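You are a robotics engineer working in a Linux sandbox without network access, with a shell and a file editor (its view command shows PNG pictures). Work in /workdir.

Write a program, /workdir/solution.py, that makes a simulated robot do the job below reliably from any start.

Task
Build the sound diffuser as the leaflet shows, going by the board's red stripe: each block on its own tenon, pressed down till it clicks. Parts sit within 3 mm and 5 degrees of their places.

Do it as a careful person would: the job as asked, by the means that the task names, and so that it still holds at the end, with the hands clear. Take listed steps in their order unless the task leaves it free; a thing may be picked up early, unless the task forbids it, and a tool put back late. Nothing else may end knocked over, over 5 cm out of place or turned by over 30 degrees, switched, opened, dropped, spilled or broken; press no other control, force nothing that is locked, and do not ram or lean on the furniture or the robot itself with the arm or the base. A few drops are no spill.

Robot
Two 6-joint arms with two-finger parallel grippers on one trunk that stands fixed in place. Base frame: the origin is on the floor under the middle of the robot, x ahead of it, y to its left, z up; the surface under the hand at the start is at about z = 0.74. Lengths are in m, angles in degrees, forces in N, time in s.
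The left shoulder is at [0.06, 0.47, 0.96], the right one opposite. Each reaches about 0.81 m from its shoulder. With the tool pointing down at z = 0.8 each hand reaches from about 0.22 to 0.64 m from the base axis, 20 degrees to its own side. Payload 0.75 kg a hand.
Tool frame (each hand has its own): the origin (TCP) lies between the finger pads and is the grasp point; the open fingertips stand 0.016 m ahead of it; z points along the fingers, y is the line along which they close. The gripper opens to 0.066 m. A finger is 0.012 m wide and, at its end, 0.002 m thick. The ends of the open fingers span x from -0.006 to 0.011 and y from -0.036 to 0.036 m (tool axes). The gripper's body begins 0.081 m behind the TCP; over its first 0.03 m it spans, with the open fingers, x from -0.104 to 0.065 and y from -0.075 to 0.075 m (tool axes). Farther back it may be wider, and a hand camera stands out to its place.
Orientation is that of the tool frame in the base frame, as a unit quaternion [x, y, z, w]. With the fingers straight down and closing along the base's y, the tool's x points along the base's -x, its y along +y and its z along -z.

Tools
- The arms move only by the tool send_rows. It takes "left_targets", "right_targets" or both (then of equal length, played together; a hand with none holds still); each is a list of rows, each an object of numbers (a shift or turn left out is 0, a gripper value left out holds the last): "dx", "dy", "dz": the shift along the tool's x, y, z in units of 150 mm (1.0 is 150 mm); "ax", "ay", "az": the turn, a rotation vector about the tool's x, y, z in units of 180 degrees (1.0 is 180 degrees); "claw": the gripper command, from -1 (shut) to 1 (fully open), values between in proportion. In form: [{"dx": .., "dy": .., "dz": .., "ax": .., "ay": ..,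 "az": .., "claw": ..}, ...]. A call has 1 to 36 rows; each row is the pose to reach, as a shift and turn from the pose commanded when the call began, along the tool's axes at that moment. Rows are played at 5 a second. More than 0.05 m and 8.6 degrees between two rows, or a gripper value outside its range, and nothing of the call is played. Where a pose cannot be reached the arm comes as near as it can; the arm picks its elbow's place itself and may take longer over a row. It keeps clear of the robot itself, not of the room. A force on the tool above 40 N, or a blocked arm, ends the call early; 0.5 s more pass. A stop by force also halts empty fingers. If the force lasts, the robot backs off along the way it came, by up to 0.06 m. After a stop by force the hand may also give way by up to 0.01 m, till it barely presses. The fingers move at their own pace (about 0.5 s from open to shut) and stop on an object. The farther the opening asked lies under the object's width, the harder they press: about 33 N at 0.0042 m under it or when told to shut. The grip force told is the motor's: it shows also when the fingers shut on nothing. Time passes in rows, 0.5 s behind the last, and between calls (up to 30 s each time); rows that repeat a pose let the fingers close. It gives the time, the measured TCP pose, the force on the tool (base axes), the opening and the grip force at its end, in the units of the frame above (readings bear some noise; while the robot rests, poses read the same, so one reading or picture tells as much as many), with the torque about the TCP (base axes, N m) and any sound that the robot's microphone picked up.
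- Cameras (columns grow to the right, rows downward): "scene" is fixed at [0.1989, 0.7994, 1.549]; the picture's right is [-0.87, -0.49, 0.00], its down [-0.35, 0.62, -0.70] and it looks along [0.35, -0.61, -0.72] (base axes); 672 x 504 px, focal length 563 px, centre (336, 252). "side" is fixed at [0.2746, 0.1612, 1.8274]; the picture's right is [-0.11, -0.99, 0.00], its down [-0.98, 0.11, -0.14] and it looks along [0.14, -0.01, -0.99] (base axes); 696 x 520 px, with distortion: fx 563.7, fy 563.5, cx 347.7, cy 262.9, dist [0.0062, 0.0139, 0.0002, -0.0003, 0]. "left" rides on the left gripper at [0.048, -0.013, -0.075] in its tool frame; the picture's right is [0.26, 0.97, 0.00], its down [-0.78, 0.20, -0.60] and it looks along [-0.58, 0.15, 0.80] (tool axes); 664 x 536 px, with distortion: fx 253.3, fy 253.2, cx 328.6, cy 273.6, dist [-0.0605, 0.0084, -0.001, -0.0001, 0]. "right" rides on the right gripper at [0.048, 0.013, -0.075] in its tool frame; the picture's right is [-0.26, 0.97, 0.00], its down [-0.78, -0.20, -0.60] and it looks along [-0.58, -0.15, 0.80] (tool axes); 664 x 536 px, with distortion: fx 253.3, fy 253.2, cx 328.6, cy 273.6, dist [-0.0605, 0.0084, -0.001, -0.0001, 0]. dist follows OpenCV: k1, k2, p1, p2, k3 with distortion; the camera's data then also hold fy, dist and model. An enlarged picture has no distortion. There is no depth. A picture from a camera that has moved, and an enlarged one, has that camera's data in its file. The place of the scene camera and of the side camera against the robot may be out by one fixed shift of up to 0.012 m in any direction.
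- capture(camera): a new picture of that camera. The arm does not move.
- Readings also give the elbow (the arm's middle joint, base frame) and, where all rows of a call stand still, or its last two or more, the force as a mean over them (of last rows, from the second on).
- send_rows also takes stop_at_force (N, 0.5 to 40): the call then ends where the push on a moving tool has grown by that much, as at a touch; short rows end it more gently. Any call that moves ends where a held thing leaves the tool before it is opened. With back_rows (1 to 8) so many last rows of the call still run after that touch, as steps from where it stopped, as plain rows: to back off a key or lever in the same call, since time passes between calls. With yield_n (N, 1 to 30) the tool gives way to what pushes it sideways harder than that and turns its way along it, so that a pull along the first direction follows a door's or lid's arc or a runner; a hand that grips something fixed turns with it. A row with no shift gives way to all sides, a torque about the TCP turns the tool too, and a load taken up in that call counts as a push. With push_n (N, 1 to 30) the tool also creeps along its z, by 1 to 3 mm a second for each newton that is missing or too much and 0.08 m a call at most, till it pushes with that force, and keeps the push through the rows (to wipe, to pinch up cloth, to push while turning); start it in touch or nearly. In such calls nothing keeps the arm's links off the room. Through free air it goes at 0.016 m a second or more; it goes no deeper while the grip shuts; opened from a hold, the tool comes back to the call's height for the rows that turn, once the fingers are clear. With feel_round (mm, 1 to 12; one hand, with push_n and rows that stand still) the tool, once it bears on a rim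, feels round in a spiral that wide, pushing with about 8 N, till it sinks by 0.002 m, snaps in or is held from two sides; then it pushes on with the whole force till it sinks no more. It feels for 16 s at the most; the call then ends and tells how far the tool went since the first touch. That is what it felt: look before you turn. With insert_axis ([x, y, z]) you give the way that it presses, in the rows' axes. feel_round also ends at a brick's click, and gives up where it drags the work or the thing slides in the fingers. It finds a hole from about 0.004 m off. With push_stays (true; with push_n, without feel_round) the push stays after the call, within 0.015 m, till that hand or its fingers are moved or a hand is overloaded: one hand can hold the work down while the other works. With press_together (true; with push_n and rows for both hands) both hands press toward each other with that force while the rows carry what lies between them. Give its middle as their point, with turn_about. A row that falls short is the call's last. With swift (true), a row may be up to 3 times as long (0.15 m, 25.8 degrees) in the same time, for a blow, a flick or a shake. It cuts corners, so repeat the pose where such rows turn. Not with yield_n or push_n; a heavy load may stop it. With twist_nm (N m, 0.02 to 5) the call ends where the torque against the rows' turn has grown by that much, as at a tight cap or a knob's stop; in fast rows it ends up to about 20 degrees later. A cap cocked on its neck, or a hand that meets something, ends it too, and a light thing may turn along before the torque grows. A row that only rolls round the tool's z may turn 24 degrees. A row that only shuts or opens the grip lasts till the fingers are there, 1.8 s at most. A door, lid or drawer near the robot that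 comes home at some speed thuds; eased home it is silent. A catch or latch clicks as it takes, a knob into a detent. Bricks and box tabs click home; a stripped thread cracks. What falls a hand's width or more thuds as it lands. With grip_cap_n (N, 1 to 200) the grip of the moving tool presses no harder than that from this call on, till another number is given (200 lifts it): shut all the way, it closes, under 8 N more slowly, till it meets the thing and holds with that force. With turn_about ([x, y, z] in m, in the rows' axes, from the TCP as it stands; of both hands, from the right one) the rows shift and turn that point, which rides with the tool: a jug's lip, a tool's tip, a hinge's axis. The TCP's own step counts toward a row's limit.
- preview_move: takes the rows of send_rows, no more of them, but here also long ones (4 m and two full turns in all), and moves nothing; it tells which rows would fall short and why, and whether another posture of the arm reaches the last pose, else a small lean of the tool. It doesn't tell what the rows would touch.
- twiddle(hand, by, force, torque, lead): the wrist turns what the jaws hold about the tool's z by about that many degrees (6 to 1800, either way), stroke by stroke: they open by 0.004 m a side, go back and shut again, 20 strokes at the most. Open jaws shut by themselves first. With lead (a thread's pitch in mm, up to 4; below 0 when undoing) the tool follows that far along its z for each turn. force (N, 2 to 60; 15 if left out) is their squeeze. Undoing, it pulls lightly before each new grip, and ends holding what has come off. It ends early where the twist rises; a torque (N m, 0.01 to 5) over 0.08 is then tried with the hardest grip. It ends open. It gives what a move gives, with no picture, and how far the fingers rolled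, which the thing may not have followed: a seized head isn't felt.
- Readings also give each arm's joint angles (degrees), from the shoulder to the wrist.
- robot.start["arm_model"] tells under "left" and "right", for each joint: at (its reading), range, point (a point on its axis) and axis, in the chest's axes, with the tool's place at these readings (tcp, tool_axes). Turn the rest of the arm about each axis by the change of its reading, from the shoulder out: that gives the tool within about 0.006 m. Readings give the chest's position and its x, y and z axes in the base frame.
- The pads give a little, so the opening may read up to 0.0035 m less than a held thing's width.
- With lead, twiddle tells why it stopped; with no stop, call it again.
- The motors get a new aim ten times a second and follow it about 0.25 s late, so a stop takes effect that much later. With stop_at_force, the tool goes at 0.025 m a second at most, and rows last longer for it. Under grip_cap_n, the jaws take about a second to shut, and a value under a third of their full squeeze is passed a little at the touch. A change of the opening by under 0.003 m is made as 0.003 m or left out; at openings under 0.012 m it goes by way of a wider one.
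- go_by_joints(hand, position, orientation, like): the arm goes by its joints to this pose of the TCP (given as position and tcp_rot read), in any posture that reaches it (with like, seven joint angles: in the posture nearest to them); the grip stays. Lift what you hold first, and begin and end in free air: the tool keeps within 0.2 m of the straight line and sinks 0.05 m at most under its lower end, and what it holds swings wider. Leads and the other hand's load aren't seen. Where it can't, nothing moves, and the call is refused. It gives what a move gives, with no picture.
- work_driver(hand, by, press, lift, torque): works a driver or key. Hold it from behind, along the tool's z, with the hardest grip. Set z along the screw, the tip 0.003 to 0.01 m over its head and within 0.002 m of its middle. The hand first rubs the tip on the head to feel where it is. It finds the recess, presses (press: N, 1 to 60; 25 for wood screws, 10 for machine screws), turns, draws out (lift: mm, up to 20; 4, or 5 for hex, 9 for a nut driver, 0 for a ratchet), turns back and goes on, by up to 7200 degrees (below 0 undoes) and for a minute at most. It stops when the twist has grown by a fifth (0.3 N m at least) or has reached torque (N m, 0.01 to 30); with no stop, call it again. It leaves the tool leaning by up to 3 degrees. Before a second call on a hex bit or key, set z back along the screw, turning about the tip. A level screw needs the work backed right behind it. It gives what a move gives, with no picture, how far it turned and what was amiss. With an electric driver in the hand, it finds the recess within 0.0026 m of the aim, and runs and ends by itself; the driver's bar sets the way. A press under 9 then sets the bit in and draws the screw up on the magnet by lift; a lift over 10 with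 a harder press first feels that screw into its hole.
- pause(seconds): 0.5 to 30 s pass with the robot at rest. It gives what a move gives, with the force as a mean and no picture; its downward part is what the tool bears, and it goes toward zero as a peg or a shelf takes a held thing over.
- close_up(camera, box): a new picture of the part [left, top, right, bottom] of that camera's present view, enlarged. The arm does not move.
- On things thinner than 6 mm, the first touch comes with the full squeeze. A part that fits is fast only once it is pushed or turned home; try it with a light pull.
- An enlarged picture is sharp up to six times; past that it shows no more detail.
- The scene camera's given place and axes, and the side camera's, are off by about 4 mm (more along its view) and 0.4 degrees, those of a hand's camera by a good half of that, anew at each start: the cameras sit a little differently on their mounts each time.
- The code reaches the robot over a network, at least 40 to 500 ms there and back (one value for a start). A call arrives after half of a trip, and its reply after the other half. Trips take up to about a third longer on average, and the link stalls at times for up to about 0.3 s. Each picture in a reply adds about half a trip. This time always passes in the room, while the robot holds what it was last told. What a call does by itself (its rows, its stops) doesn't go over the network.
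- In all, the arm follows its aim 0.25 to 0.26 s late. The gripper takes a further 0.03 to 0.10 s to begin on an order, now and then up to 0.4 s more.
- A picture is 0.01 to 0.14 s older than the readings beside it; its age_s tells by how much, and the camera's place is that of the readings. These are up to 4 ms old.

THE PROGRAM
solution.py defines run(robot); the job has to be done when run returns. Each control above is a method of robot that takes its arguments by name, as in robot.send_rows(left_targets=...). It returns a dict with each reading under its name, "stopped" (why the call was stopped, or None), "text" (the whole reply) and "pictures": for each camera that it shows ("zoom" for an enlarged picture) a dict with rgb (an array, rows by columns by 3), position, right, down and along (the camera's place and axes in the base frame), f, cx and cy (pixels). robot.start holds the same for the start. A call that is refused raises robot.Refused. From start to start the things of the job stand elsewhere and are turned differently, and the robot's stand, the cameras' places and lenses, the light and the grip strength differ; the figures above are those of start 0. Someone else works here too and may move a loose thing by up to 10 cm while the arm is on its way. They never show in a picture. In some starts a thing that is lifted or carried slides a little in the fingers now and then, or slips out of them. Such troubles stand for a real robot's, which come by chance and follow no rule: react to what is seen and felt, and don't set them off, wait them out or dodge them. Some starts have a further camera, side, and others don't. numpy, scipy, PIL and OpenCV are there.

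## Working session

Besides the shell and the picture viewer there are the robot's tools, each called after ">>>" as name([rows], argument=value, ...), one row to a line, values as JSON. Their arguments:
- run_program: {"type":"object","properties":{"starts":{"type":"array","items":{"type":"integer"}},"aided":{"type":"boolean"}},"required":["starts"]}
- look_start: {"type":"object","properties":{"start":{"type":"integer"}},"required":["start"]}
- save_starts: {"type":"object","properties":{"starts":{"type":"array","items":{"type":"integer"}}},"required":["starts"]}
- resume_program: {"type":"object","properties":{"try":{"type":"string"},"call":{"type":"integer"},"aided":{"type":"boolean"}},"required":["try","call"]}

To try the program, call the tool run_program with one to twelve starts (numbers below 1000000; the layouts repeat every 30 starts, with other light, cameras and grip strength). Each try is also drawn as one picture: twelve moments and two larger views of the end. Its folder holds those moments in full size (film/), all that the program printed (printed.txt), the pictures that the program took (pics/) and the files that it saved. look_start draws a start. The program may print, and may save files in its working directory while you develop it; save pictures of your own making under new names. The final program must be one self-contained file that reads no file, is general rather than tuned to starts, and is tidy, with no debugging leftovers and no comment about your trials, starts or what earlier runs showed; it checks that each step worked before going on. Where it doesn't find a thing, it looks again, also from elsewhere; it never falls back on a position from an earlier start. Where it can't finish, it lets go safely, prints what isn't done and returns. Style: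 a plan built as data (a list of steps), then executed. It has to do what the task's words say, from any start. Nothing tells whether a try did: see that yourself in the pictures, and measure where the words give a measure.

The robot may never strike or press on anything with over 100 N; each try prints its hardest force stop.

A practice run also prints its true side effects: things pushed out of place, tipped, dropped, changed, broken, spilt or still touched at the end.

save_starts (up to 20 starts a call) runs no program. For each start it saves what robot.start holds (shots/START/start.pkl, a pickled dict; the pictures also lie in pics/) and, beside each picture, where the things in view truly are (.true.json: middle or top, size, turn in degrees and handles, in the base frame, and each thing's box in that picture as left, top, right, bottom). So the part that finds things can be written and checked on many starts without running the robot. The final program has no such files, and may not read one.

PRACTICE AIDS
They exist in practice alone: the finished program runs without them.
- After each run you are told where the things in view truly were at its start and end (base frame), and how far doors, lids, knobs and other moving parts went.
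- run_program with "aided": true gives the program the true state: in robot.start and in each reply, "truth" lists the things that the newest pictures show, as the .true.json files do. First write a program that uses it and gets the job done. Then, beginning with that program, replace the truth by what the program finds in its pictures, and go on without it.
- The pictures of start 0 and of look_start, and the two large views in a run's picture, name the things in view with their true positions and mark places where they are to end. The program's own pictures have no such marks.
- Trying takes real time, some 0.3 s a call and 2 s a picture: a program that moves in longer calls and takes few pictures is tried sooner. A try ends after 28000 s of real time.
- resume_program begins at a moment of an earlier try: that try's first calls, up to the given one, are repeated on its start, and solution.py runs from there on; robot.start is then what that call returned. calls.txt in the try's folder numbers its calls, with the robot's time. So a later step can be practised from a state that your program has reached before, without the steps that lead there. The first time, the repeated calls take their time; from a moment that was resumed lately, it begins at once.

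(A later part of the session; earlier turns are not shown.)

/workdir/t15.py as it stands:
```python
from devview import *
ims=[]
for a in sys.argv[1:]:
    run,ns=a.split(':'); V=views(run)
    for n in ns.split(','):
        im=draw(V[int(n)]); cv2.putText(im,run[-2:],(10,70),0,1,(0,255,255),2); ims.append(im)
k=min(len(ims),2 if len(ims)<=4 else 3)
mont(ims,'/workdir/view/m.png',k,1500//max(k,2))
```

>>> run_program(starts=[184,186,206,207,208,209,222,223,224,225,226,227])

```text
start 184: the program ran to its end; ended at 2032 s after 1283 calls; force stops 0; side effects: none; picture: runs/042_start184/film.png
truly, at the start (base frame, m): diffuser board middle [0.511, 0.171, 0.756], turned -90.0 degrees; low block middle [0.442, 0.506, 0.756], turned -85.0 degrees; low block middle [0.455, -0.016, 0.756], turned -88.0 degrees; low block middle [0.449, 0.432, 0.756], turned -85.0 degrees; low block middle [0.442, -0.107, 0.756], turned 91.0 degrees; low block middle [0.455, 0.361, 0.756], turned -85.0 degrees; short block middle [0.389, -0.14, 0.757], turned 112.0 degrees; short block middle [0.509, 0.511, 0.768], turned -85.0 degrees; short block middle [0.522, -0.015, 0.768], turned -88.0 degrees; short block middle [0.515, 0.44, 0.768], turned -85.0 degrees; medium block middle [0.524, -0.084, 0.78], turned -88.0 degrees; medium block middle [0.522, 0.368, 0.78], turned -85.0 degrees; medium block middle [0.527, -0.157, 0.78], turned -88.0 degrees; medium block middle [0.576, 0.516, 0.78], turned -85.0 degrees; medium block middle [0.589, -0.013, 0.78], turned -88.0 degrees; tall block middle [0.582, 0.446, 0.792], turned -85.0 degrees
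truly, at the end (base frame, m): diffuser board middle [0.353, 0.171, 0.756], turned -88.0 degrees; low block middle [0.393, 0.246, 0.774], turned -88.0 degrees; low block middle [0.323, 0.133, 0.774], turned -88.0 degrees; low block middle [0.285, 0.168, 0.774], turned 2.0 degrees; low block middle [0.357, 0.208, 0.774], turned -178.0 degrees; low block middle [0.435, 0.099, 0.774], turned 92.0 degrees; short block middle [0.356, 0.245, 0.786], turned 92.0 degrees; short block middle [0.432, 0.173, 0.786], turned -88.0 degrees; short block middle [0.283, 0.205, 0.786], turned -178.0 degrees; short block middle [0.398, 0.098, 0.786], turned 92.0 degrees; medium block middle [0.395, 0.172, 0.798], turned 2.0 degrees; medium block middle [0.43, 0.247, 0.798], turned -88.0 degrees; medium block middle [0.36, 0.134, 0.798], turned -88.0 degrees; medium block middle [0.32, 0.207, 0.798], turned 2.0 degrees; medium block middle [0.287, 0.095, 0.798], turned -178.0 degrees; tall block middle [0.434, 0.136, 0.81], turned 2.0 degrees
fit the cream block in row 1, column 5: INJECTED drop
fit the cream block in row 1, column 5: the cream block is not where it was
fit the cream block in row 1, column 5: INJECTED drop
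fit the cream block in row 2, column 1: the cream block is not where it was
fit the teal block in row 2, column 5: INJECTED drop
fit the orange block in row 2, column 3: INJECTED drop
fit the orange block in row 2, column 3: INJECTED drop
fit the orange block in row 2, column 3: a block that has fallen on the board cannot be taken off
All blocks are fitted and have clicked.

start 186: the program ran to its end; ended at 1706 s after 1156 calls; force stops 1, the hardest at 40 N; side effects: none; picture: runs/042_start186/film.png
truly, at the start (base frame, m): diffuser board middle [0.57, 0.232, 0.756], turned 102.0 degrees; low block middle [0.469, 0.585, 0.756], turned -91.0 degrees; low block middle [0.47, 0.027, 0.756], turned -90.0 degrees; low block middle [0.469, 0.51, 0.756], turned -91.0 degrees; low block middle [0.47, -0.045, 0.756], turned -90.0 degrees; low block middle [0.468, 0.439, 0.756], turned -91.0 degrees; short block middle [0.304, -0.068, 0.757], turned -98.0 degrees; short block middle [0.536, 0.583, 0.768], turned -91.0 degrees; short block middle [0.537, 0.025, 0.768], turned -90.0 degrees; short block middle [0.536, 0.512, 0.768], turned -91.0 degrees; medium block middle [0.537, -0.044, 0.78], turned -90.0 degrees; medium block middle [0.535, 0.44, 0.78], turned -91.0 degrees; medium block middle [0.537, -0.117, 0.78], turned -90.0 degrees; medium block middle [0.603, 0.582, 0.78], turned -91.0 degrees; medium block middle [0.604, 0.025, 0.78], turned -90.0 degrees; tall block middle [0.603, 0.512, 0.792], turned -91.0 degrees
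truly, at the end (base frame, m): diffuser board middle [0.374, 0.23, 0.756], turned 103.0 degrees; low block middle [0.377, 0.193, 0.774], turned 13.0 degrees; low block middle [0.44, 0.246, 0.774], turned -167.0 degrees; low block middle [0.279, 0.284, 0.774], turned -77.0 degrees; low block middle [0.396, 0.274, 0.774], turned 13.0 degrees; low block middle [0.349, 0.149, 0.774], turned 13.0 degrees; short block middle [0.385, 0.157, 0.786], turned 103.0 degrees; short block middle [0.315, 0.293, 0.786], turned -78.0 degrees; short block middle [0.449, 0.21, 0.786], turned 103.0 degrees; short block middle [0.296, 0.212, 0.786], turned -166.0 degrees; medium block middle [0.36, 0.265, 0.798], turned -77.0 degrees; medium block middle [0.313, 0.14, 0.798], turned -167.0 degrees; medium block middle [0.413, 0.202, 0.798], turned -167.0 degrees; medium block middle [0.332, 0.221, 0.798], turned -166.0 degrees; medium block middle [0.423, 0.318, 0.798], turned 103.0 degrees; tall block middle [0.341, 0.185, 0.81], turned -167.0 degrees
fit the cream block in row 1, column 5: INJECTED drop
fit the cream block in row 1, column 5: INJECTED drop
fit the cream block in row 2, column 1: INJECTED drop
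fit the cream block in row 5, column 3: stopped in row 1 (right hand): the force on the tool passed its limit at 40 N (the readings are from after the stop); the commanded pose is now the measured one
put the block back: the cream block cannot be made out in the fingers
fit the teal block in row 3, column 1: stopped in row 4 (left hand): the held thing left the tool; the commanded pose is now the measured one
fit the teal block in row 5, column 2: INJECTED drop
fit the teal block in row 5, column 2: stopped in row 4 (left hand): the held thing left the tool; the commanded pose is now the measured one
fit the orange block in row 4, column 2: INJECTED drop
All blocks are fitted and have clicked.

start 206: the program ran to its end; ended at 1326 s after 988 calls; force stops 0; side effects: none; picture: runs/042_start206/film.png
truly, at the start (base frame, m): diffuser board middle [0.507, 0.22, 0.756], turned -81.0 degrees; low block middle [0.44, 0.57, 0.756], turned -89.0 degrees; low block middle [0.47, 0.027, 0.756], turned -90.0 degrees; low block middle [0.442, 0.495, 0.756], turned -89.0 degrees; low block middle [0.452, -0.046, 0.756], turned 170.0 degrees; low block middle [0.443, 0.424, 0.756], turned -89.0 degrees; short block middle [0.371, -0.072, 0.757], turned -93.0 degrees; short block middle [0.507, 0.57, 0.768], turned -89.0 degrees; short block middle [0.537, 0.025, 0.768], turned -90.0 degrees; short block middle [0.509, 0.499, 0.768], turned -89.0 degrees; medium block middle [0.537, -0.044, 0.78], turned -90.0 degrees; medium block middle [0.51, 0.427, 0.78], turned -89.0 degrees; medium block middle [0.537, -0.117, 0.78], turned -90.0 degrees; medium block middle [0.574, 0.571, 0.78], turned -89.0 degrees; medium block middle [0.604, 0.025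, 0.78], turned -90.0 degrees; tall block middle [0.576, 0.501, 0.792], turned -89.0 degrees
truly, at the end (base frame, m): diffuser board middle [0.361, 0.228, 0.756], turned -82.0 degrees; low block middle [0.451, 0.167, 0.774], turned -82.0 degrees; low block middle [0.335, 0.187, 0.774], turned -82.0 degrees; low block middle [0.393, 0.308, 0.774], turned -82.0 degrees; low block middle [0.293, 0.219, 0.774], turned 8.0 degrees; low block middle [0.361, 0.266, 0.774], turned -82.0 degrees; short block middle [0.356, 0.303, 0.786], turned 8.0 degrees; short block middle [0.44, 0.24, 0.786], turned -82.0 degrees; short block middle [0.288, 0.255, 0.786], turned -171.0 degrees; short block middle [0.414, 0.162, 0.786], turned -82.0 degrees; medium block middle [0.325, 0.261, 0.798], turned 9.0 degrees; medium block middle [0.429, 0.313, 0.798], turned -82.0 degrees; medium block middle [0.372, 0.193, 0.798], turned -171.0 degrees; medium block middle [0.403, 0.235, 0.798], turned -172.0 degrees; medium block middle [0.304, 0.145, 0.798], turned 98.0 degrees; tall block middle [0.398, 0.271, 0.81], turned -81.0 degrees
fit the cream block in row 5, column 3: INJECTED drop
fit the cream block in row 5, column 3: INJECTED drop
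fit the orange block in row 3, column 4: INJECTED drop
fit the orange block in row 3, column 4: INJECTED drop
fit the orange block in row 4, column 2: the orange block has shifted in the fingers
fit the orange block in row 5, column 5: INJECTED drop
All blocks are fitted and have clicked.

start 207: the program ran to its end; ended at 1291 s after 915 calls; force stops 0; side effects: none; picture: runs/042_start207/film.png
truly, at the start (base frame, m): diffuser board middle [0.534, 0.212, 0.756], turned -90.0 degrees; low block middle [0.441, 0.561, 0.756], turned -83.0 degrees; low block middle [0.47, 0.027, 0.756], turned -90.0 degrees; low block middle [0.45, 0.487, 0.756], turned -83.0 degrees; low block middle [0.353, -0.071, 0.752], turned 179.0 degrees; low block middle [0.458, 0.416, 0.756], turned -83.0 degrees; short block middle [0.258, -0.062, 0.757], turned -174.0 degrees; short block middle [0.508, 0.568, 0.768], turned -83.0 degrees; short block middle [0.537, 0.025, 0.768], turned -90.0 degrees; short block middle [0.516, 0.497, 0.768], turned -83.0 degrees; medium block middle [0.537, -0.044, 0.78], turned -90.0 degrees; medium block middle [0.524, 0.425, 0.78], turned -83.0 degrees; medium block middle [0.537, -0.117, 0.78], turned -90.0 degrees; medium block middle [0.574, 0.575, 0.78], turned -83.0 degrees; medium block middle [0.604, 0.025, 0.78], turned -90.0 degrees; tall block middle [0.582, 0.505, 0.792], turned -83.0 degrees
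truly, at the end (base frame, m): diffuser board middle [0.36, 0.228, 0.756], turned -90.0 degrees; low block middle [0.439, 0.154, 0.774], turned -90.0 degrees; low block middle [0.328, 0.191, 0.774], turned 0.0 degrees; low block middle [0.403, 0.302, 0.774], turned -90.0 degrees; low block middle [0.292, 0.229, 0.774], turned 179.0 degrees; low block middle [0.366, 0.265, 0.774], turned 179.0 degrees; short block middle [0.366, 0.302, 0.786], turned -1.0 degrees; short block middle [0.44, 0.228, 0.786], turned -90.0 degrees; short block middle [0.292, 0.266, 0.786], turned -90.0 degrees; short block middle [0.402, 0.154, 0.786], turned -90.0 degrees; medium block middle [0.329, 0.265, 0.798], turned -90.0 degrees; medium block middle [0.44, 0.302, 0.798], turned -90.0 degrees; medium block middle [0.365, 0.191, 0.798], turned -180.0 degrees; medium block middle [0.403, 0.228, 0.798], turned -90.0 degrees; medium block middle [0.291, 0.155, 0.798], turned 89.0 degrees; tall block middle [0.439, 0.191, 0.81], turned 0.0 degrees
fit the orange block in row 3, column 4: INJECTED drop
All blocks are fitted and have clicked.

start 208: the program ran to its end; ended at 1650 s after 1156 calls; force stops 0; side effects: none; picture: runs/042_start208/film.png
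truly, at the start (base frame, m): diffuser board middle [0.572, 0.132, 0.756], turned -77.0 degrees; low block middle [0.44, 0.476, 0.756], turned -85.0 degrees; low block middle [0.47, -0.073, 0.756], turned -90.0 degrees; low block middle [0.447, 0.401, 0.756], turned -85.0 degrees; low block middle [0.447, -0.162, 0.756], turned -169.0 degrees; low block middle [0.453, 0.33, 0.756], turned -85.0 degrees; short block middle [0.297, -0.154, 0.757], turned 135.0 degrees; short block middle [0.507, 0.481, 0.768], turned -85.0 degrees; short block middle [0.537, -0.075, 0.768], turned -90.0 degrees; short block middle [0.513, 0.41, 0.768], turned -85.0 degrees; medium block middle [0.537, -0.144, 0.78], turned -90.0 degrees; medium block middle [0.52, 0.338, 0.78], turned -85.0 degrees; medium block middle [0.537, -0.217, 0.78], turned -90.0 degrees; medium block middle [0.573, 0.486, 0.78], turned -85.0 degrees; medium block middle [0.604, -0.075, 0.78], turned -90.0 degrees; tall block middle [0.58, 0.416, 0.792], turned -85.0 degrees
truly, at the end (base frame, m): diffuser board middle [0.343, 0.133, 0.756], turned -77.0 degrees; low block middle [0.368, 0.215, 0.774], turned -77.0 degrees; low block middle [0.277, 0.117, 0.774], turned -76.0 degrees; low block middle [0.438, 0.079, 0.774], turned -167.0 degrees; low block middle [0.322, 0.09, 0.774], turned -168.0 degrees; low block middle [0.341, 0.17, 0.774], turned -77.0 degrees; short block middle [0.332, 0.206, 0.786], turned 104.0 degrees; short block middle [0.421, 0.151, 0.786], turned -167.0 degrees; short block middle [0.269, 0.153, 0.786], turned 103.0 degrees; short block middle [0.402, 0.071, 0.786], turned -77.0 degrees; medium block middle [0.358, 0.098, 0.798], turned 13.0 degrees; medium block middle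 [0.385, 0.143, 0.798], turned 13.0 degrees; medium block middle [0.305, 0.162, 0.798], turned -76.0 degrees; medium block middle [0.404, 0.223, 0.798], turned -166.0 degrees; medium block middle [0.294, 0.045, 0.798], turned 13.0 degrees; tall block middle [0.43, 0.115, 0.81], turned -77.0 degrees
fit the cream block in row 3, column 2: INJECTED drop
fit the teal block in row 5, column 2: INJECTED drop
fit the orange block in row 1, column 1: INJECTED drop
fit the orange block in row 2, column 3: INJECTED drop
fit the orange block in row 5, column 5: stopped in row 4 (left hand): the held thing left the tool; the commanded pose is now the measured one
fit the orange block in row 5, column 5: INJECTED drop
fit the black block in row 4, column 3: stopped in row 4 (left hand): the held thing left the tool; the commanded pose is now the measured one
All blocks are fitted and have clicked.

start 209: the program ran to its end; ended at 1455 s after 1067 calls; force stops 0; side effects: none; picture: runs/042_start209/film.png
truly, at the start (base frame, m): diffuser board middle [0.587, 0.126, 0.756], turned -96.0 degrees; low block middle [0.45, 0.469, 0.756], turned -85.0 degrees; low block middle [0.47, -0.073, 0.756], turned -90.0 degrees; low block middle [0.457, 0.394, 0.756], turned -85.0 degrees; low block middle [0.354, -0.216, 0.752], turned 65.0 degrees; low block middle [0.463, 0.324, 0.756], turned -85.0 degrees; short block middle [0.47, -0.217, 0.768], turned -90.0 degrees; short block middle [0.517, 0.473, 0.768], turned -85.0 degrees; short block middle [0.537, -0.075, 0.768], turned -90.0 degrees; short block middle [0.523, 0.403, 0.768], turned -85.0 degrees; medium block middle [0.537, -0.144, 0.78], turned -90.0 degrees; medium block middle [0.529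, 0.331, 0.78], turned -85.0 degrees; medium block middle [0.537, -0.217, 0.78], turned -90.0 degrees; medium block middle [0.584, 0.479, 0.78], turned -85.0 degrees; medium block middle [0.604, -0.075, 0.78], turned -90.0 degrees; tall block middle [0.59, 0.409, 0.792], turned -85.0 degrees
truly, at the end (base frame, m): diffuser board middle [0.318, 0.158, 0.756], turned -95.0 degrees; low block middle [0.392, 0.078, 0.774], turned 85.0 degrees; low block middle [0.25, 0.163, 0.774], turned 175.0 degrees; low block middle [0.367, 0.228, 0.774], turned -95.0 degrees; low block middle [0.284, 0.123, 0.774], turned -5.0 degrees; low block middle [0.327, 0.194, 0.774], turned 175.0 degrees; short block middle [0.33, 0.231, 0.786], turned -4.0 degrees; short block middle [0.398, 0.151, 0.786], turned -95.0 degrees; short block middle [0.253, 0.2, 0.786], turned -95.0 degrees; short block middle [0.355, 0.081, 0.786], turned -94.0 degrees; medium block middle [0.29, 0.197, 0.798], turned -95.0 degrees; medium block middle [0.404, 0.225, 0.798], turned -94.0 degrees; medium block middle [0.321, 0.12, 0.798], turned -5.0 degrees; medium block middle [0.361, 0.154, 0.798], turned 86.0 degrees; medium block middle [0.244, 0.089, 0.798], turned -4.0 degrees; tall block middle [0.395, 0.114, 0.81], turned 175.0 degrees
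fit the cream block in row 1, column 5: INJECTED drop
fit the cream block in row 5, column 3: INJECTED drop
fit the teal block in row 3, column 1: INJECTED drop
fit the orange block in row 2, column 3: INJECTED drop
fit the orange block in row 2, column 3: INJECTED drop
fit the black block in row 2, column 2: stopped in row 4 (left hand): the held thing left the tool; the commanded pose is now the measured one
All blocks are fitted and have clicked.

start 222: the program ran to its end; ended at 2034 s after 1148 calls; force stops 0; side effects: none; picture: runs/042_start222/film.png
truly, at the start (base frame, m): diffuser board middle [0.575, 0.125, 0.756], turned -97.0 degrees; low block middle [0.448, 0.469, 0.756], turned -83.0 degrees; low block middle [0.47, -0.073, 0.756], turned -90.0 degrees; low block middle [0.456, 0.395, 0.756], turned -83.0 degrees; low block middle [0.443, -0.163, 0.756], turned 87.0 degrees; low block middle [0.464, 0.324, 0.756], turned -83.0 degrees; short block middle [0.324, -0.176, 0.757], turned -147.0 degrees; short block middle [0.514, 0.476, 0.768], turned -83.0 degrees; short block middle [0.537, -0.075, 0.768], turned -90.0 degrees; short block middle [0.522, 0.405, 0.768], turned -83.0 degrees; medium block middle [0.537, -0.144, 0.78], turned -90.0 degrees; medium block middle [0.531, 0.333, 0.78], turned -83.0 degrees; medium block middle [0.537, -0.217, 0.78], turned -90.0 degrees; medium block middle [0.581, 0.483, 0.78], turned -83.0 degrees; medium block middle [0.604, -0.075, 0.78], turned -90.0 degrees; tall block middle [0.589, 0.413, 0.792], turned -83.0 degrees
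truly, at the end (base frame, m): diffuser board middle [0.318, 0.159, 0.756], turned -97.0 degrees; low block middle [0.389, 0.077, 0.774], turned -97.0 degrees; low block middle [0.25, 0.168, 0.774], turned 173.0 degrees; low block middle [0.328, 0.195, 0.774], turned 83.0 degrees; low block middle [0.283, 0.126, 0.774], turned -7.0 degrees; low block middle [0.369, 0.228, 0.774], turned -96.0 degrees; short block middle [0.333, 0.232, 0.786], turned 83.0 degrees; short block middle [0.397, 0.15, 0.786], turned -97.0 degrees; short block middle [0.255, 0.204, 0.786], turned -96.0 degrees; short block middle [0.352, 0.081, 0.786], turned -97.0 degrees; medium block middle [0.319, 0.122, 0.798], turned -7.0 degrees; medium block middle [0.406, 0.223, 0.798], turned -98.0 degrees; medium block middle [0.291, 0.2, 0.798], turned -7.0 degrees; medium block middle [0.361, 0.154, 0.798], turned 174.0 degrees; medium block middle [0.242, 0.094, 0.798], turned -7.0 degrees; tall block middle [0.393, 0.113, 0.81], turned -7.0 degrees
fit the cream block in row 4, column 4: the cream block is not where it was
fit the cream block in row 4, column 4: INJECTED drop
fit the cream block in row 4, column 4: INJECTED drop
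fit the cream block in row 4, column 4: INJECTED drop
fit the cream block in row 4, column 4: INJECTED drop
fit the cream block in row 5, column 3: INJECTED drop
All blocks are fitted and have clicked.

start 223: the program ran to its end; ended at 1905 s after 1142 calls; force stops 0; side effects: none; picture: runs/042_start223/film.png
truly, at the start (base frame, m): diffuser board middle [0.575, 0.128, 0.756], turned -106.0 degrees; low block middle [0.464, 0.487, 0.756], turned -92.0 degrees; low block middle [0.47, -0.073, 0.756], turned -90.0 degrees; low block middle [0.462, 0.412, 0.756], turned -92.0 degrees; low block middle [0.47, -0.145, 0.756], turned -90.0 degrees; low block middle [0.46, 0.341, 0.756], turned -92.0 degrees; short block middle [0.332, -0.192, 0.757], turned -31.0 degrees; short block middle [0.531, 0.484, 0.768], turned -92.0 degrees; short block middle [0.537, -0.075, 0.768], turned -90.0 degrees; short block middle [0.529, 0.413, 0.768], turned -92.0 degrees; medium block middle [0.537, -0.144, 0.78], turned -90.0 degrees; medium block middle [0.527, 0.34, 0.78], turned -92.0 degrees; medium block middle [0.537, -0.217, 0.78], turned -90.0 degrees; medium block middle [0.598, 0.481, 0.78], turned -92.0 degrees; medium block middle [0.604, -0.075, 0.78], turned -90.0 degrees; tall block middle [0.596, 0.411, 0.792], turned -92.0 degrees
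truly, at the end (base frame, m): diffuser board middle [0.353, 0.186, 0.756], turned -105.0 degrees; low block middle [0.412, 0.094, 0.774], turned -105.0 degrees; low block middle [0.314, 0.158, 0.774], turned -15.0 degrees; low block middle [0.414, 0.246, 0.774], turned -105.0 degrees; low block middle [0.287, 0.203, 0.774], turned -105.0 degrees; low block middle [0.368, 0.22, 0.774], turned -105.0 degrees; short block middle [0.378, 0.256, 0.786], turned 166.0 degrees; short block middle [0.376, 0.103, 0.786], turned -105.0 degrees; short block middle [0.297, 0.239, 0.786], turned -104.0 degrees; short block middle [0.431, 0.165, 0.786], turned 165.0 degrees; medium block middle [0.35, 0.148, 0.798], turned 165.0 degrees; medium block middle [0.449, 0.237, 0.798], turned -105.0 degrees; medium block middle [0.333, 0.229, 0.798], turned -14.0 degrees; medium block middle [0.395, 0.175, 0.798], turned -105.0 degrees; medium block middle [0.269, 0.132, 0.798], turned 164.0 degrees; tall block middle [0.404, 0.211, 0.81], turned -105.0 degrees
fit the teal block in row 1, column 3: INJECTED drop
fit the teal block in row 3, column 1: INJECTED drop
fit the orange block in row 3, column 4: stopped in row 4 (left hand): the held thing left the tool; the commanded pose is now the measured one
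fit the orange block in row 3, column 4: INJECTED drop
fit the orange block in row 3, column 4: INJECTED drop
fit the orange block in row 3, column 4: INJECTED drop
fit the orange block in row 5, column 5: stopped in row 5 (left hand): the held thing left the tool; the commanded pose is now the measured one
All blocks are fitted and have clicked.

start 224: the program ran to its end; ended at 1396 s after 933 calls; force stops 0; side effects: none; picture: runs/042_start224/film.png
truly, at the start (base frame, m): diffuser board middle [0.541, 0.231, 0.756], turned -95.0 degrees; low block middle [0.463, 0.585, 0.756], turned -95.0 degrees; low block middle [0.47, 0.027, 0.756], turned -90.0 degrees; low block middle [0.457, 0.51, 0.756], turned -95.0 degrees; low block middle [0.338, -0.081, 0.752], turned 5.0 degrees; low block middle [0.451, 0.439, 0.756], turned -95.0 degrees; short block middle [0.453, -0.116, 0.761], turned 87.0 degrees; short block middle [0.53, 0.578, 0.768], turned -95.0 degrees; short block middle [0.537, 0.025, 0.768], turned -90.0 degrees; short block middle [0.524, 0.507, 0.768], turned -95.0 degrees; medium block middle [0.537, -0.044, 0.78], turned -90.0 degrees; medium block middle [0.518, 0.435, 0.78], turned -95.0 degrees; medium block middle [0.537, -0.117, 0.78], turned -90.0 degrees; medium block middle [0.596, 0.572, 0.78], turned -95.0 degrees; medium block middle [0.604, 0.025, 0.78], turned -90.0 degrees; tall block middle [0.591, 0.502, 0.792], turned -95.0 degrees
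truly, at the end (base frame, m): diffuser board middle [0.368, 0.233, 0.756], turned -94.0 degrees; low block middle [0.442, 0.153, 0.774], turned -94.0 degrees; low block middle [0.3, 0.239, 0.774], turned 175.0 degrees; low block middle [0.417, 0.304, 0.774], turned -94.0 degrees; low block middle [0.334, 0.199, 0.774], turned 176.0 degrees; low block middle [0.377, 0.27, 0.774], turned -95.0 degrees; short block middle [0.38, 0.307, 0.786], turned 86.0 degrees; short block middle [0.448, 0.227, 0.786], turned -94.0 degrees; short block middle [0.303, 0.276, 0.786], turned 85.0 degrees; short block middle [0.405, 0.156, 0.786], turned 85.0 degrees; medium block middle [0.371, 0.196, 0.798], turned -5.0 degrees; medium block middle [0.454, 0.301, 0.798], turned -95.0 degrees; medium block middle [0.34, 0.273, 0.798], turned -4.0 degrees; medium block middle [0.411, 0.23, 0.798], turned -95.0 degrees; medium block middle [0.295, 0.165, 0.798], turned 85.0 degrees; tall block middle [0.414, 0.267, 0.81], turned -94.0 degrees
fit the teal block in row 2, column 5: INJECTED drop
fit the teal block in row 3, column 1: INJECTED drop
fit the teal block in row 3, column 1: INJECTED drop
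fit the orange block in row 2, column 3: INJECTED drop
fit the orange block in row 4, column 2: INJECTED drop
All blocks are fitted and have clicked.

start 225: the program ran to its end; ended at 1503 s after 1037 calls; force stops 0; side effects: none; picture: runs/042_start225/film.png
truly, at the start (base frame, m): diffuser board middle [0.544, 0.131, 0.756], turned -88.0 degrees; low block middle [0.457, 0.475, 0.756], turned -90.0 degrees; low block middle [0.446, -0.062, 0.756], turned -86.0 degrees; low block middle [0.457, 0.4, 0.756], turned -90.0 degrees; low block middle [0.45, -0.133, 0.756], turned -86.0 degrees; low block middle [0.458, 0.329, 0.756], turned -90.0 degrees; short block middle [0.432, -0.186, 0.761], turned -106.0 degrees; short block middle [0.524, 0.474, 0.768], turned -90.0 degrees; short block middle [0.512, -0.059, 0.768], turned -86.0 degrees; short block middle [0.524, 0.403, 0.768], turned -90.0 degrees; medium block middle [0.517, -0.128, 0.78], turned -86.0 degrees; medium block middle [0.525, 0.331, 0.78], turned -90.0 degrees; medium block middle [0.521, -0.201, 0.78], turned -86.0 degrees; medium block middle [0.591, 0.474, 0.78], turned -90.0 degrees; medium block middle [0.579, -0.055, 0.78], turned -86.0 degrees; tall block middle [0.591, 0.404, 0.792], turned -90.0 degrees
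truly, at the end (base frame, m): diffuser board middle [0.32, 0.147, 0.756], turned -88.0 degrees; low block middle [0.402, 0.076, 0.774], turned -86.0 degrees; low block middle [0.29, 0.109, 0.774], turned -88.0 degrees; low block middle [0.36, 0.222, 0.774], turned -88.0 degrees; low block middle [0.252, 0.144, 0.774], turned -178.0 degrees; low block middle [0.324, 0.184, 0.774], turned -178.0 degrees; short block middle [0.323, 0.221, 0.786], turned 92.0 degrees; short block middle [0.4, 0.15, 0.786], turned -88.0 degrees; short block middle [0.25, 0.181, 0.786], turned -88.0 degrees; short block middle [0.365, 0.075, 0.786], turned -88.0 degrees; medium block middle [0.287, 0.183, 0.798], turned -178.0 degrees; medium block middle [0.397, 0.224, 0.798], turned -88.0 degrees; medium block middle [0.327, 0.11, 0.798], turned -88.0 degrees; medium block middle [0.363, 0.148, 0.798], turned 93.0 degrees; medium block middle [0.254, 0.07, 0.798], turned 2.0 degrees; tall block middle [0.401, 0.113, 0.81], turned -178.0 degrees
fit the teal block in row 5, column 2: INJECTED drop
fit the orange block in row 4, column 2: INJECTED drop
fit the orange block in row 4, column 2: INJECTED drop
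All blocks are fitted and have clicked.

start 226: the program ran to its end; ended at 1370 s after 1017 calls; force stops 0; side effects: none; picture: runs/042_start226/film.png
truly, at the start (base frame, m): diffuser board middle [0.599, 0.216, 0.756], turned 5.0 degrees; low block middle [0.47, 0.578, 0.756], turned -90.0 degrees; low block middle [0.46, 0.014, 0.756], turned -89.0 degrees; low block middle [0.47, 0.503, 0.756], turned -90.0 degrees; low block middle [0.461, -0.058, 0.756], turned -89.0 degrees; low block middle [0.47, 0.432, 0.756], turned -90.0 degrees; short block middle [0.462, -0.131, 0.768], turned -89.0 degrees; short block middle [0.537, 0.577, 0.768], turned -90.0 degrees; short block middle [0.527, 0.012, 0.768], turned -89.0 degrees; short block middle [0.537, 0.506, 0.768], turned -90.0 degrees; medium block middle [0.528, -0.057, 0.78], turned -89.0 degrees; medium block middle [0.537, 0.433, 0.78], turned -90.0 degrees; medium block middle [0.529, -0.13, 0.78], turned -89.0 degrees; medium block middle [0.604, 0.576, 0.78], turned -90.0 degrees; medium block middle [0.594, 0.013, 0.78], turned -89.0 degrees; tall block middle [0.604, 0.506, 0.792], turned -90.0 degrees
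truly, at the end (base frame, m): diffuser board middle [0.344, 0.222, 0.756], turned 5.0 degrees; low block middle [0.411, 0.308, 0.774], turned 5.0 degrees; low block middle [0.35, 0.154, 0.774], turned -175.0 degrees; low block middle [0.307, 0.224, 0.774], turned -175.0 degrees; low block middle [0.384, 0.194, 0.774], turned -85.0 degrees; low block middle [0.267, 0.258, 0.774], turned 95.0 degrees; short block middle [0.27, 0.221, 0.786], turned -85.0 degrees; short block middle [0.337, 0.301, 0.786], turned 94.0 degrees; short block middle [0.313, 0.151, 0.786], turned -175.0 degrees; short block middle [0.414, 0.271, 0.786], turned -175.0 degrees; medium block middle [0.381, 0.231, 0.798], turned 5.0 degrees; medium block middle [0.34, 0.265, 0.798], turned 5.0 degrees; medium block middle [0.31, 0.188, 0.798], turned -85.0 degrees; medium block middle [0.263, 0.295, 0.798], turned -85.0 degrees; medium block middle [0.424, 0.161, 0.798], turned 95.0 degrees; tall block middle [0.303, 0.261, 0.81], turned -175.0 degrees
fit the cream block in row 1, column 5: INJECTED drop
fit the cream block in row 2, column 1: INJECTED drop
fit the cream block in row 5, column 3: INJECTED drop
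fit the teal block in row 1, column 3: INJECTED drop
fit the orange block in row 1, column 1: INJECTED drop
fit the black block in row 5, column 1: stopped in row 4 (right hand): the held thing left the tool; the commanded pose is now the measured one
All blocks are fitted and have clicked.

start 227: the program ran to its end; ended at 1305 s after 982 calls; force stops 0; side effects: none; picture: runs/042_start227/film.png
truly, at the start (base frame, m): diffuser board middle [0.515, 0.222, 0.756], turned -83.0 degrees; low block middle [0.451, 0.57, 0.756], turned -92.0 degrees; low block middle [0.451, 0.017, 0.756], turned -87.0 degrees; low block middle [0.448, 0.496, 0.756], turned -92.0 degrees; low block middle [0.454, -0.055, 0.756], turned -87.0 degrees; low block middle [0.445, 0.424, 0.756], turned -92.0 degrees; short block middle [0.459, -0.107, 0.761], turned 105.0 degrees; short block middle [0.518, 0.566, 0.768], turned -92.0 degrees; short block middle [0.518, 0.018, 0.768], turned -87.0 degrees; short block middle [0.515, 0.495, 0.768], turned -92.0 degrees; medium block middle [0.521, -0.051, 0.78], turned -87.0 degrees; medium block middle [0.512, 0.423, 0.78], turned -92.0 degrees; medium block middle [0.525, -0.124, 0.78], turned -87.0 degrees; medium block middle [0.585, 0.563, 0.78], turned -92.0 degrees; medium block middle [0.584, 0.021, 0.78], turned -87.0 degrees; tall block middle [0.582, 0.493, 0.792], turned -92.0 degrees
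truly, at the end (base frame, m): diffuser board middle [0.36, 0.227, 0.756], turned -84.0 degrees; low block middle [0.447, 0.162, 0.774], turned -84.0 degrees; low block middle [0.362, 0.265, 0.774], turned -174.0 degrees; low block middle [0.292, 0.22, 0.774], turned -174.0 degrees; low block middle [0.333, 0.187, 0.774], turned -174.0 degrees; low block middle [0.394, 0.305, 0.774], turned 6.0 degrees; short block middle [0.439, 0.236, 0.786], turned 6.0 degrees; short block middle [0.358, 0.301, 0.786], turned 6.0 degrees; short block middle [0.288, 0.256, 0.786], turned 97.0 degrees; short block middle [0.411, 0.158, 0.786], turned -83.0 degrees; medium block middle [0.37, 0.191, 0.798], turned 6.0 degrees; medium block middle [0.431, 0.309, 0.798], turned -83.0 degrees; medium block middle [0.325, 0.26, 0.798], turned -84.0 degrees; medium block middle [0.403, 0.232, 0.798], turned -174.0 degrees; medium block middle [0.3, 0.146, 0.798], turned 97.0 degrees; tall block middle [0.398, 0.269, 0.81], turned -174.0 degrees
fit the cream block in row 2, column 1: INJECTED drop
fit the cream block in row 5, column 3: no cream block is in sight
fit the teal block in row 1, column 3: INJECTED drop
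fit the black block in row 2, column 2: INJECTED drop
All blocks are fitted and have clicked.
```

```bash
cd /workdir; n=$(grep -n "STOPPED.*40 N" runs/042_start186/log.txt | head -1 | cut -d: -f1); sed -n "$((n-42)),$((n+30))p" runs/042_start186/log.txt | cut -c1-230
```

```text
     note_blocks -> v373 cream0 teal4 orange5 black5 
   take_stock([0.369, 0.067, 0.758]) #373 t636
    move l [[367.9, 90.3, 991.8] y127.4 t180.0] off[-0.1, 0.2, 2.5, 0.3, 0.3, 0.1] F[-13.0, 17.0, -7.0] w66.0 #374
      find_blocks -> (<cream [0.363, 0.058, 0.758] tilt90 m0.96 e0.0>) 
     note_blocks -> v375 cream1 teal4 orange5 black5 
   dislodge -> True 
  peer_at_ends(<cream [0.363, 0.058, 0.758] tilt90 m0.96 e0.0>) #375 t638
   move l [[271.8, 27.3, 871.7] y106.7 t180.0] off[-1.0, -0.1, 1.6, -0.2, -0.2, -0.2] F[2.0, -3.0, 6.0] w66.0 #376
     find_blocks -> () 
    note_blocks -> v377 cream1 teal4 orange5 black5 
    plan_move -> (<G right skew0 cost8.3>, [[260.0, 50.0, 752.0] y-30.0 t0.0]) 
   plan_move -> (<G left skew0 cost0.2>, [[340.0, 30.0, 757.5] y0.0 t90.0]) cpu8.4
  pick(<cream [0.36, 0.059, 0.758] tilt90 m0.98 e0.5>, <G left skew0 cost0.2>) #377 t641
   move l [[357.4, 58.3, 841.0] y16.9 t180.0] off[0.6, 1.7, -1.5, 0.2, -0.0, 0.5] F[-11.0, 15.0, 1.0] w66.0 #378
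     find_blocks -> () 
    note_blocks -> v380 cream1 teal4 orange5 black5 
   move l [[359.0, 57.6, 797.8] y17.0 t179.5] off[1.0, 0.5, -1.4, 0.2, -0.0, 0.1] F[2.0, -3.0, 5.0] w66.0 #381
   move l [[358.5, 57.5, 768.8] y16.8 t179.5] off[1.1, -0.4, 0.0, 0.2, -0.1, 0.1] F[1.0, -0.0, 5.0] w66.0 #384
   move l [[359.5, 57.2, 808.6] y16.9 t179.4] off[0.4, -1.4, 0.7, -0.2, -0.2, -0.3] F[-2.0, 1.0, -9.0] w34.4 #386
   pick -> True 
  put_down(left, [[340.0, 30.0, 757.5] y0.0 t90.0]) #386 t662
   move l [[340.5, 28.1, 796.0] y105.0 t180.0] off[-0.5, -0.0, -0.3, 0.2, 0.1, 0.2] F[-9.0, 16.0, 4.0] w34.4 #387
    gauge -> [[1.4, 0.0, 14.0] y26.3 t90.1] before0.00 sup0.79 fits27 
   move l [[340.3, 28.6, 781.5] y104.7 t179.9] off[0.5, -1.0, -0.8, 0.1, 0.2, 0.0] F[0.0, -2.0, 5.0] w34.4 #389
   move l [[340.3, 28.6, 767.5] y104.7 t179.9] off[0.6, -0.8, 0.8, 0.1, 0.2, 0.1] F[-2.0, 2.0, 8.0] w34.4 #390
   move l [[340.3, 28.6, 801.5] y104.7 t179.9] off[0.1, -1.8, -1.7, -0.5, -0.1, 0.0] F[1.0, -2.0, -8.0] w65.2 #392
   plan_move -> (<G right skew0 cost8.3>, [[260.0, 50.0, 752.0] y-30.0 t0.0]) 
  pick(<cream [0.34, 0.03, 0.758] tilt90 m0.78 e0.5>, <G right skew0 cost8.3>) #392 t670
   move l [[340.5, 26.8, 811.1] y104.7 t179.6] off[0.6, -1.1, -1.3, 0.1, 0.1, -0.1] F[2.0, -5.0, -8.0] w65.2 #393
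   move l [[299.9, 470.1, 1000.2] y180.0 t180.0] off[-0.6, -3.9, -4.2, 0.0, -0.1, 0.1] F[2.0, -1.0, -9.0] w65.2 #394
   move r [[350.2, -8.2, 828.4] y105.0 t135.0] off[-4.2, -1.4, 1.5, -0.3, -0.2, 0.4] F[-9.0, -10.0, 5.0] w65.6 #395
     find_blocks -> () 
    note_blocks -> v397 cream1 teal4 orange5 black5 
   move r [[340.8, 23.0, 798.9] y104.9 t134.5] off[0.9, -1.6, 2.0, 0.2, -0.2, 0.6] F[-8.0, -10.0, 6.0] w65.6 #398
   move r [[341.0, 23.0, 770.8] y104.6 t134.7] off[0.3, -0.0, -1.6, -0.0, -0.2, 0.2] F[-8.0, -10.0, 6.0] w65.6 #401
   move r [[342.4, 23.7, 809.0] y104.8 t134.7] off[2.1, -0.4, 1.0, -0.2, -0.3, -0.3] F[10.0, 11.0, -10.0] w34.4 #403
   pick -> True 
  put_down(right, [[260.0, 50.0, 752.0] y-30.0 t0.0]) #403 t687
   move r [[270.7, 43.8, 784.9] y-30.0 t135.0] off[2.6, -0.1, -2.4, 0.1, -0.2, -0.2] F[-13.0, -16.0, 5.0] w34.4 #404
    gauge -> [[-5.4, 0.5, 14.0] y-0.2 t135.5] before0.00 sup0.85 fits1 
   move r [[272.0, 43.6, 768.2] y-30.3 t135.5] off[0.9, -1.2, -3.1, 0.2, -0.1, 0.2] F[-12.0, -16.0, 5.0] w34.4 #406
   move r [[272.0, 43.6, 754.2] y-30.3 t135.5] off[2.0, 1.7, 6.5, 0.7, -0.1, -0.0] F[-2.0, -6.0, 7.0] w34.4 #407
   STOPPED stopped in row 1 (right hand): the force on the tool passed its limit at 40 N (the readings are from after the stop); the commanded pose is now the measured one #408
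   !! put_down stopped in row 1 (right hand): the force on the tool passed its limit at 40 N (the readings are from after the stop); the commanded pose is now the measured one
  !! fit_block stopped in row 1 (right hand): the force on the tool passed its limit at 40 N (the readings are from after the stop); the commanded pose is now the measured one
 recover() #408 t698
  move r [[273.4, 43.5, 790.8] y-29.5 t135.2] off[3.6, 4.3, 9.7, 0.6, -0.5, -0.4] F[-1.0, 1.0, -8.0] w56.4 #409
   gauge -> [[-2.9, 1.9, 20.8] y0.2 t128.4] before0.06 sup0.37 fits27 
    plan_move -> (<G right skew0 cost8.0>, [[260.0, 50.0, 752.0] y-30.0 t0.0]) 
   plan_move -> (<G right skew0 cost0.0>, [[280.0, 30.0, 757.5] y0.0 t90.0]) cpu1.6
  put_down(right, [[280.0, 30.0, 757.5] y0.0 t90.0]) #410 t699
   move r [[286.2, 21.1, 800.6] y135.2 t141.6] off[2.3, 5.2, 13.2, 1.5, -0.9, -0.3] F[11.0, 14.0, -7.0] w56.4 #411
    !! gauge the cream block cannot be made out in the fingers
   !! put_down the cream block cannot be made out in the fingers
  move r [[320.0, -210.0, 819.0] y-133.8 t141.1] off[3.6, 2.2, -1.3, 1.8, 0.1, -0.4] F[1.0, 1.0, 3.0] w56.4 #413
  move r [[320.0, -210.0, 815.0] y-133.8 t141.1] off[0.7, -0.1, 1.2, 0.0, -0.0, -0.2] F[-5.0, -5.0, 3.0] w56.4 #414
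  move r [[320.0, -210.0, 811.0] y-133.8 t141.1] off[0.4, -0.6, 1.9, -0.3, -0.0, -0.1] F[-4.0, -6.0, 6.0] w56.4 #415
  move r [[320.0, -210.0, 807.0] y-133.8 t141.1] off[-0.1, 0.3, 1.7, -0.2, 0.1, -0.1] F[-6.0, -6.0, 5.0] w56.4 #416
  move r [[320.0, -210.0, 803.0] y-133.8 t141.1] off[-0.3, 0.5, 0.3, -0.2, 0.1, 0.0] F[-7.0, -6.0, 6.0] w56.4 #417
  move r [[320.0, -210.0, 799.0] y-133.8 t141.1] off[-0.2, 0.4, 0.8, -0.1, 0.1, -0.0] F[-6.0, -6.0, 5.0] w56.4 #418
  move r [[320.0, -210.0, 795.0] y-133.8 t141.1] off[-0.5, 0.1, 0.3, -0.3, 0.2, -0.1] F[-8.0, -7.0, 5.0] w56.4 #419
  move r [[320.0, -210.0, 791.0] y-133.8 t141.1] off[-0.3, 0.5, 0.6, -0.2, 0.1, -0.0] F[-5.0, -5.0, 5.0] w56.4 #420
  move r [[320.0, -210.0, 787.0] y-133.8 t141.1] off[-0.5, 0.2, -0.1, -0.2, 0.2, -0.0] F[-8.0, -7.0, 6.0] w56.4 #421
  move r [[320.0, -210.0, 783.0] y-133.8 t141.1] off[-0.6, 0.2, 0.4, -0.3, 0.3, 0.1] F[-9.0, -9.0, 6.0] w56.4 #422
  move r [[320.0, -210.0, 779.0] y-133.8 t141.1] off[0.1, 0.9, 0.9, 0.0, 0.0, -0.0] F[-6.0, -5.0, 5.0] w56.4 #423
  move r [[320.0, -210.0, 775.0] y-133.8 t141.1] off[-0.5, -0.0, 1.4, -0.3, 0.3, 0.0] F[-9.0, -9.0, 6.0] w56.4 #424
  move r [[320.0, -210.0, 771.0] y-133.8 t141.1] off[-0.5, 0.2, 0.6, -0.3, 0.3, 0.0] F[-8.0, -7.0, 6.0] w56.4 #425
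  move r [[320.0, -210.0, 767.0] y-133.8 t141.1] off[-0.3, 0.3, 1.5, -0.1, 0.1, 0.0] F[-6.0, -5.0, 6.0] w56.4 #426
  move r [[320.0, -210.0, 763.0] y-133.8 t141.1] off[0.1, 0.7, 0.6, -0.1, 0.1, -0.0] F[-3.0, -4.0, 5.0] w56.4 #427
  move r [[320.0, -210.0, 759.0] y-133.8 t141.1] off[-0.0, 0.7, 1.6, -0.0, 0.0, -0.0] F[-5.0, -6.0, 6.0] w56.4 #428
  move r [[320.0, -210.0, 819.0] y-133.8 t141.1] off[1.2, 3.0, -0.6, 0.0, -0.4, -0.2] F[8.0, 8.0, -8.0] w65.6 #430
  check_board() #430 t731
   move r [[299.9, -469.9, 1000.2] y180.0 t180.0] off[-0.1, 1.6, 2.6, 0.3, -0.0, -0.2] F[8.0, 1.0, -2.0] w65.6 #431
```

```bash
cd /workdir; python3 t15.py 042_start186:405,410 && echo ok; grep -n "STAND\|WORKSPACE =" src/*.py | head; sed -n '/def grip/,/def bear_down/p' src/20_arm.py; sed -n '/^def finger_corners/,/^def hand_points/p' src/*.py
```

```text
ok
src/30_things.py:9:WORKSPACE = np.array([[0.18, -0.45], [0.74, 0.74]])  # it begins at the robot's stand
src/30_things.py:35:STAND = standing_box(np.eye(4), (-0.2, 0.183), (-0.6, 0.6), (0.785, 0.837), "black")  # the robot's, which overhangs the table
src/40_view.py:67:        self.clear, self.screens = self.whole.copy(), [STAND]
    def grip(self, opening):
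        self.opening = opening
        self.play([self.slack.commanded])

    def heading(self, point):
        return bearing(point - self.links.shoulder)

    def outlook(self, point, distance, turn=0.0, least_lean=0.0):
        """A pose from which the hand camera sees the point clear of the fingers, or None.

        The tool leans away from the shoulder as far as it must, and is rolled by turn.
        """
        ray = np.array([-np.sin(12 * DEG), 0, np.cos(12 * DEG)])
        for lean in np.arange(least_lean, 61 * DEG, 5 * DEG):
            R = rot_z(self.heading(point)) @ rot_y(np.pi - lean) @ rot_z(-turn)
            M = frame(R, point - R @ (distance * ray + self.mount[:3, 3]))
            if self.links.effort(M) < 2.5:
                return M
        return None
def finger_corners(opening, sign):
    return np.array([(x, sign * (opening / 2 + y), z) for z, *s in FINGER for x in s[:2] for y in s[2:]])


def loft(sections, spacing):
    """Points over the solid whose cross-sections are (z, x from, x to, y from, y to)."""
    points = []
    for one, other in zip(sections, sections[1:]):
        for z, x0, x1, y0, y1 in np.linspace(one, other, int(abs(other[0] - one[0]) / spacing) + 2):
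            xs, ys = (np.linspace(a, b, int((b - a) / spacing) + 2) for a, b in ((x0, x1), (y0, y1)))
            points += itertools.product(xs, ys, [z])
    return np.array(points)


FINGER_POINTS = loft(FINGER, 8 * MM)
PALM = [(-76, -35, 30, -75, 75), (-111, -35, 30, -75, 75)]
CAMERA = [(-70, 30, 68, -30, 30), (-111, 30, 68, -30, 30)]
BRACKET = [(-81, -104, -35, -28, 28), (-140, -104, -35, -28, 28)]
WRIST = [(-111, -35, 35, -40, 40), (-230, -35, 35, -35, 35)]
BODY_POINTS, BODY_SKETCH = (np.vstack([loft(np.array(part) * MM, step * MM) for part in (PALM, CAMERA, BRACKET, WRIST)]) for step in (20, 75))


def finger_points(opening):
    finger = FINGER_POINTS + (0, opening / 2, 0)
    return np.vstack([finger, finger * (1, -1, 1)])


def hand_points(opening, held=None):
```

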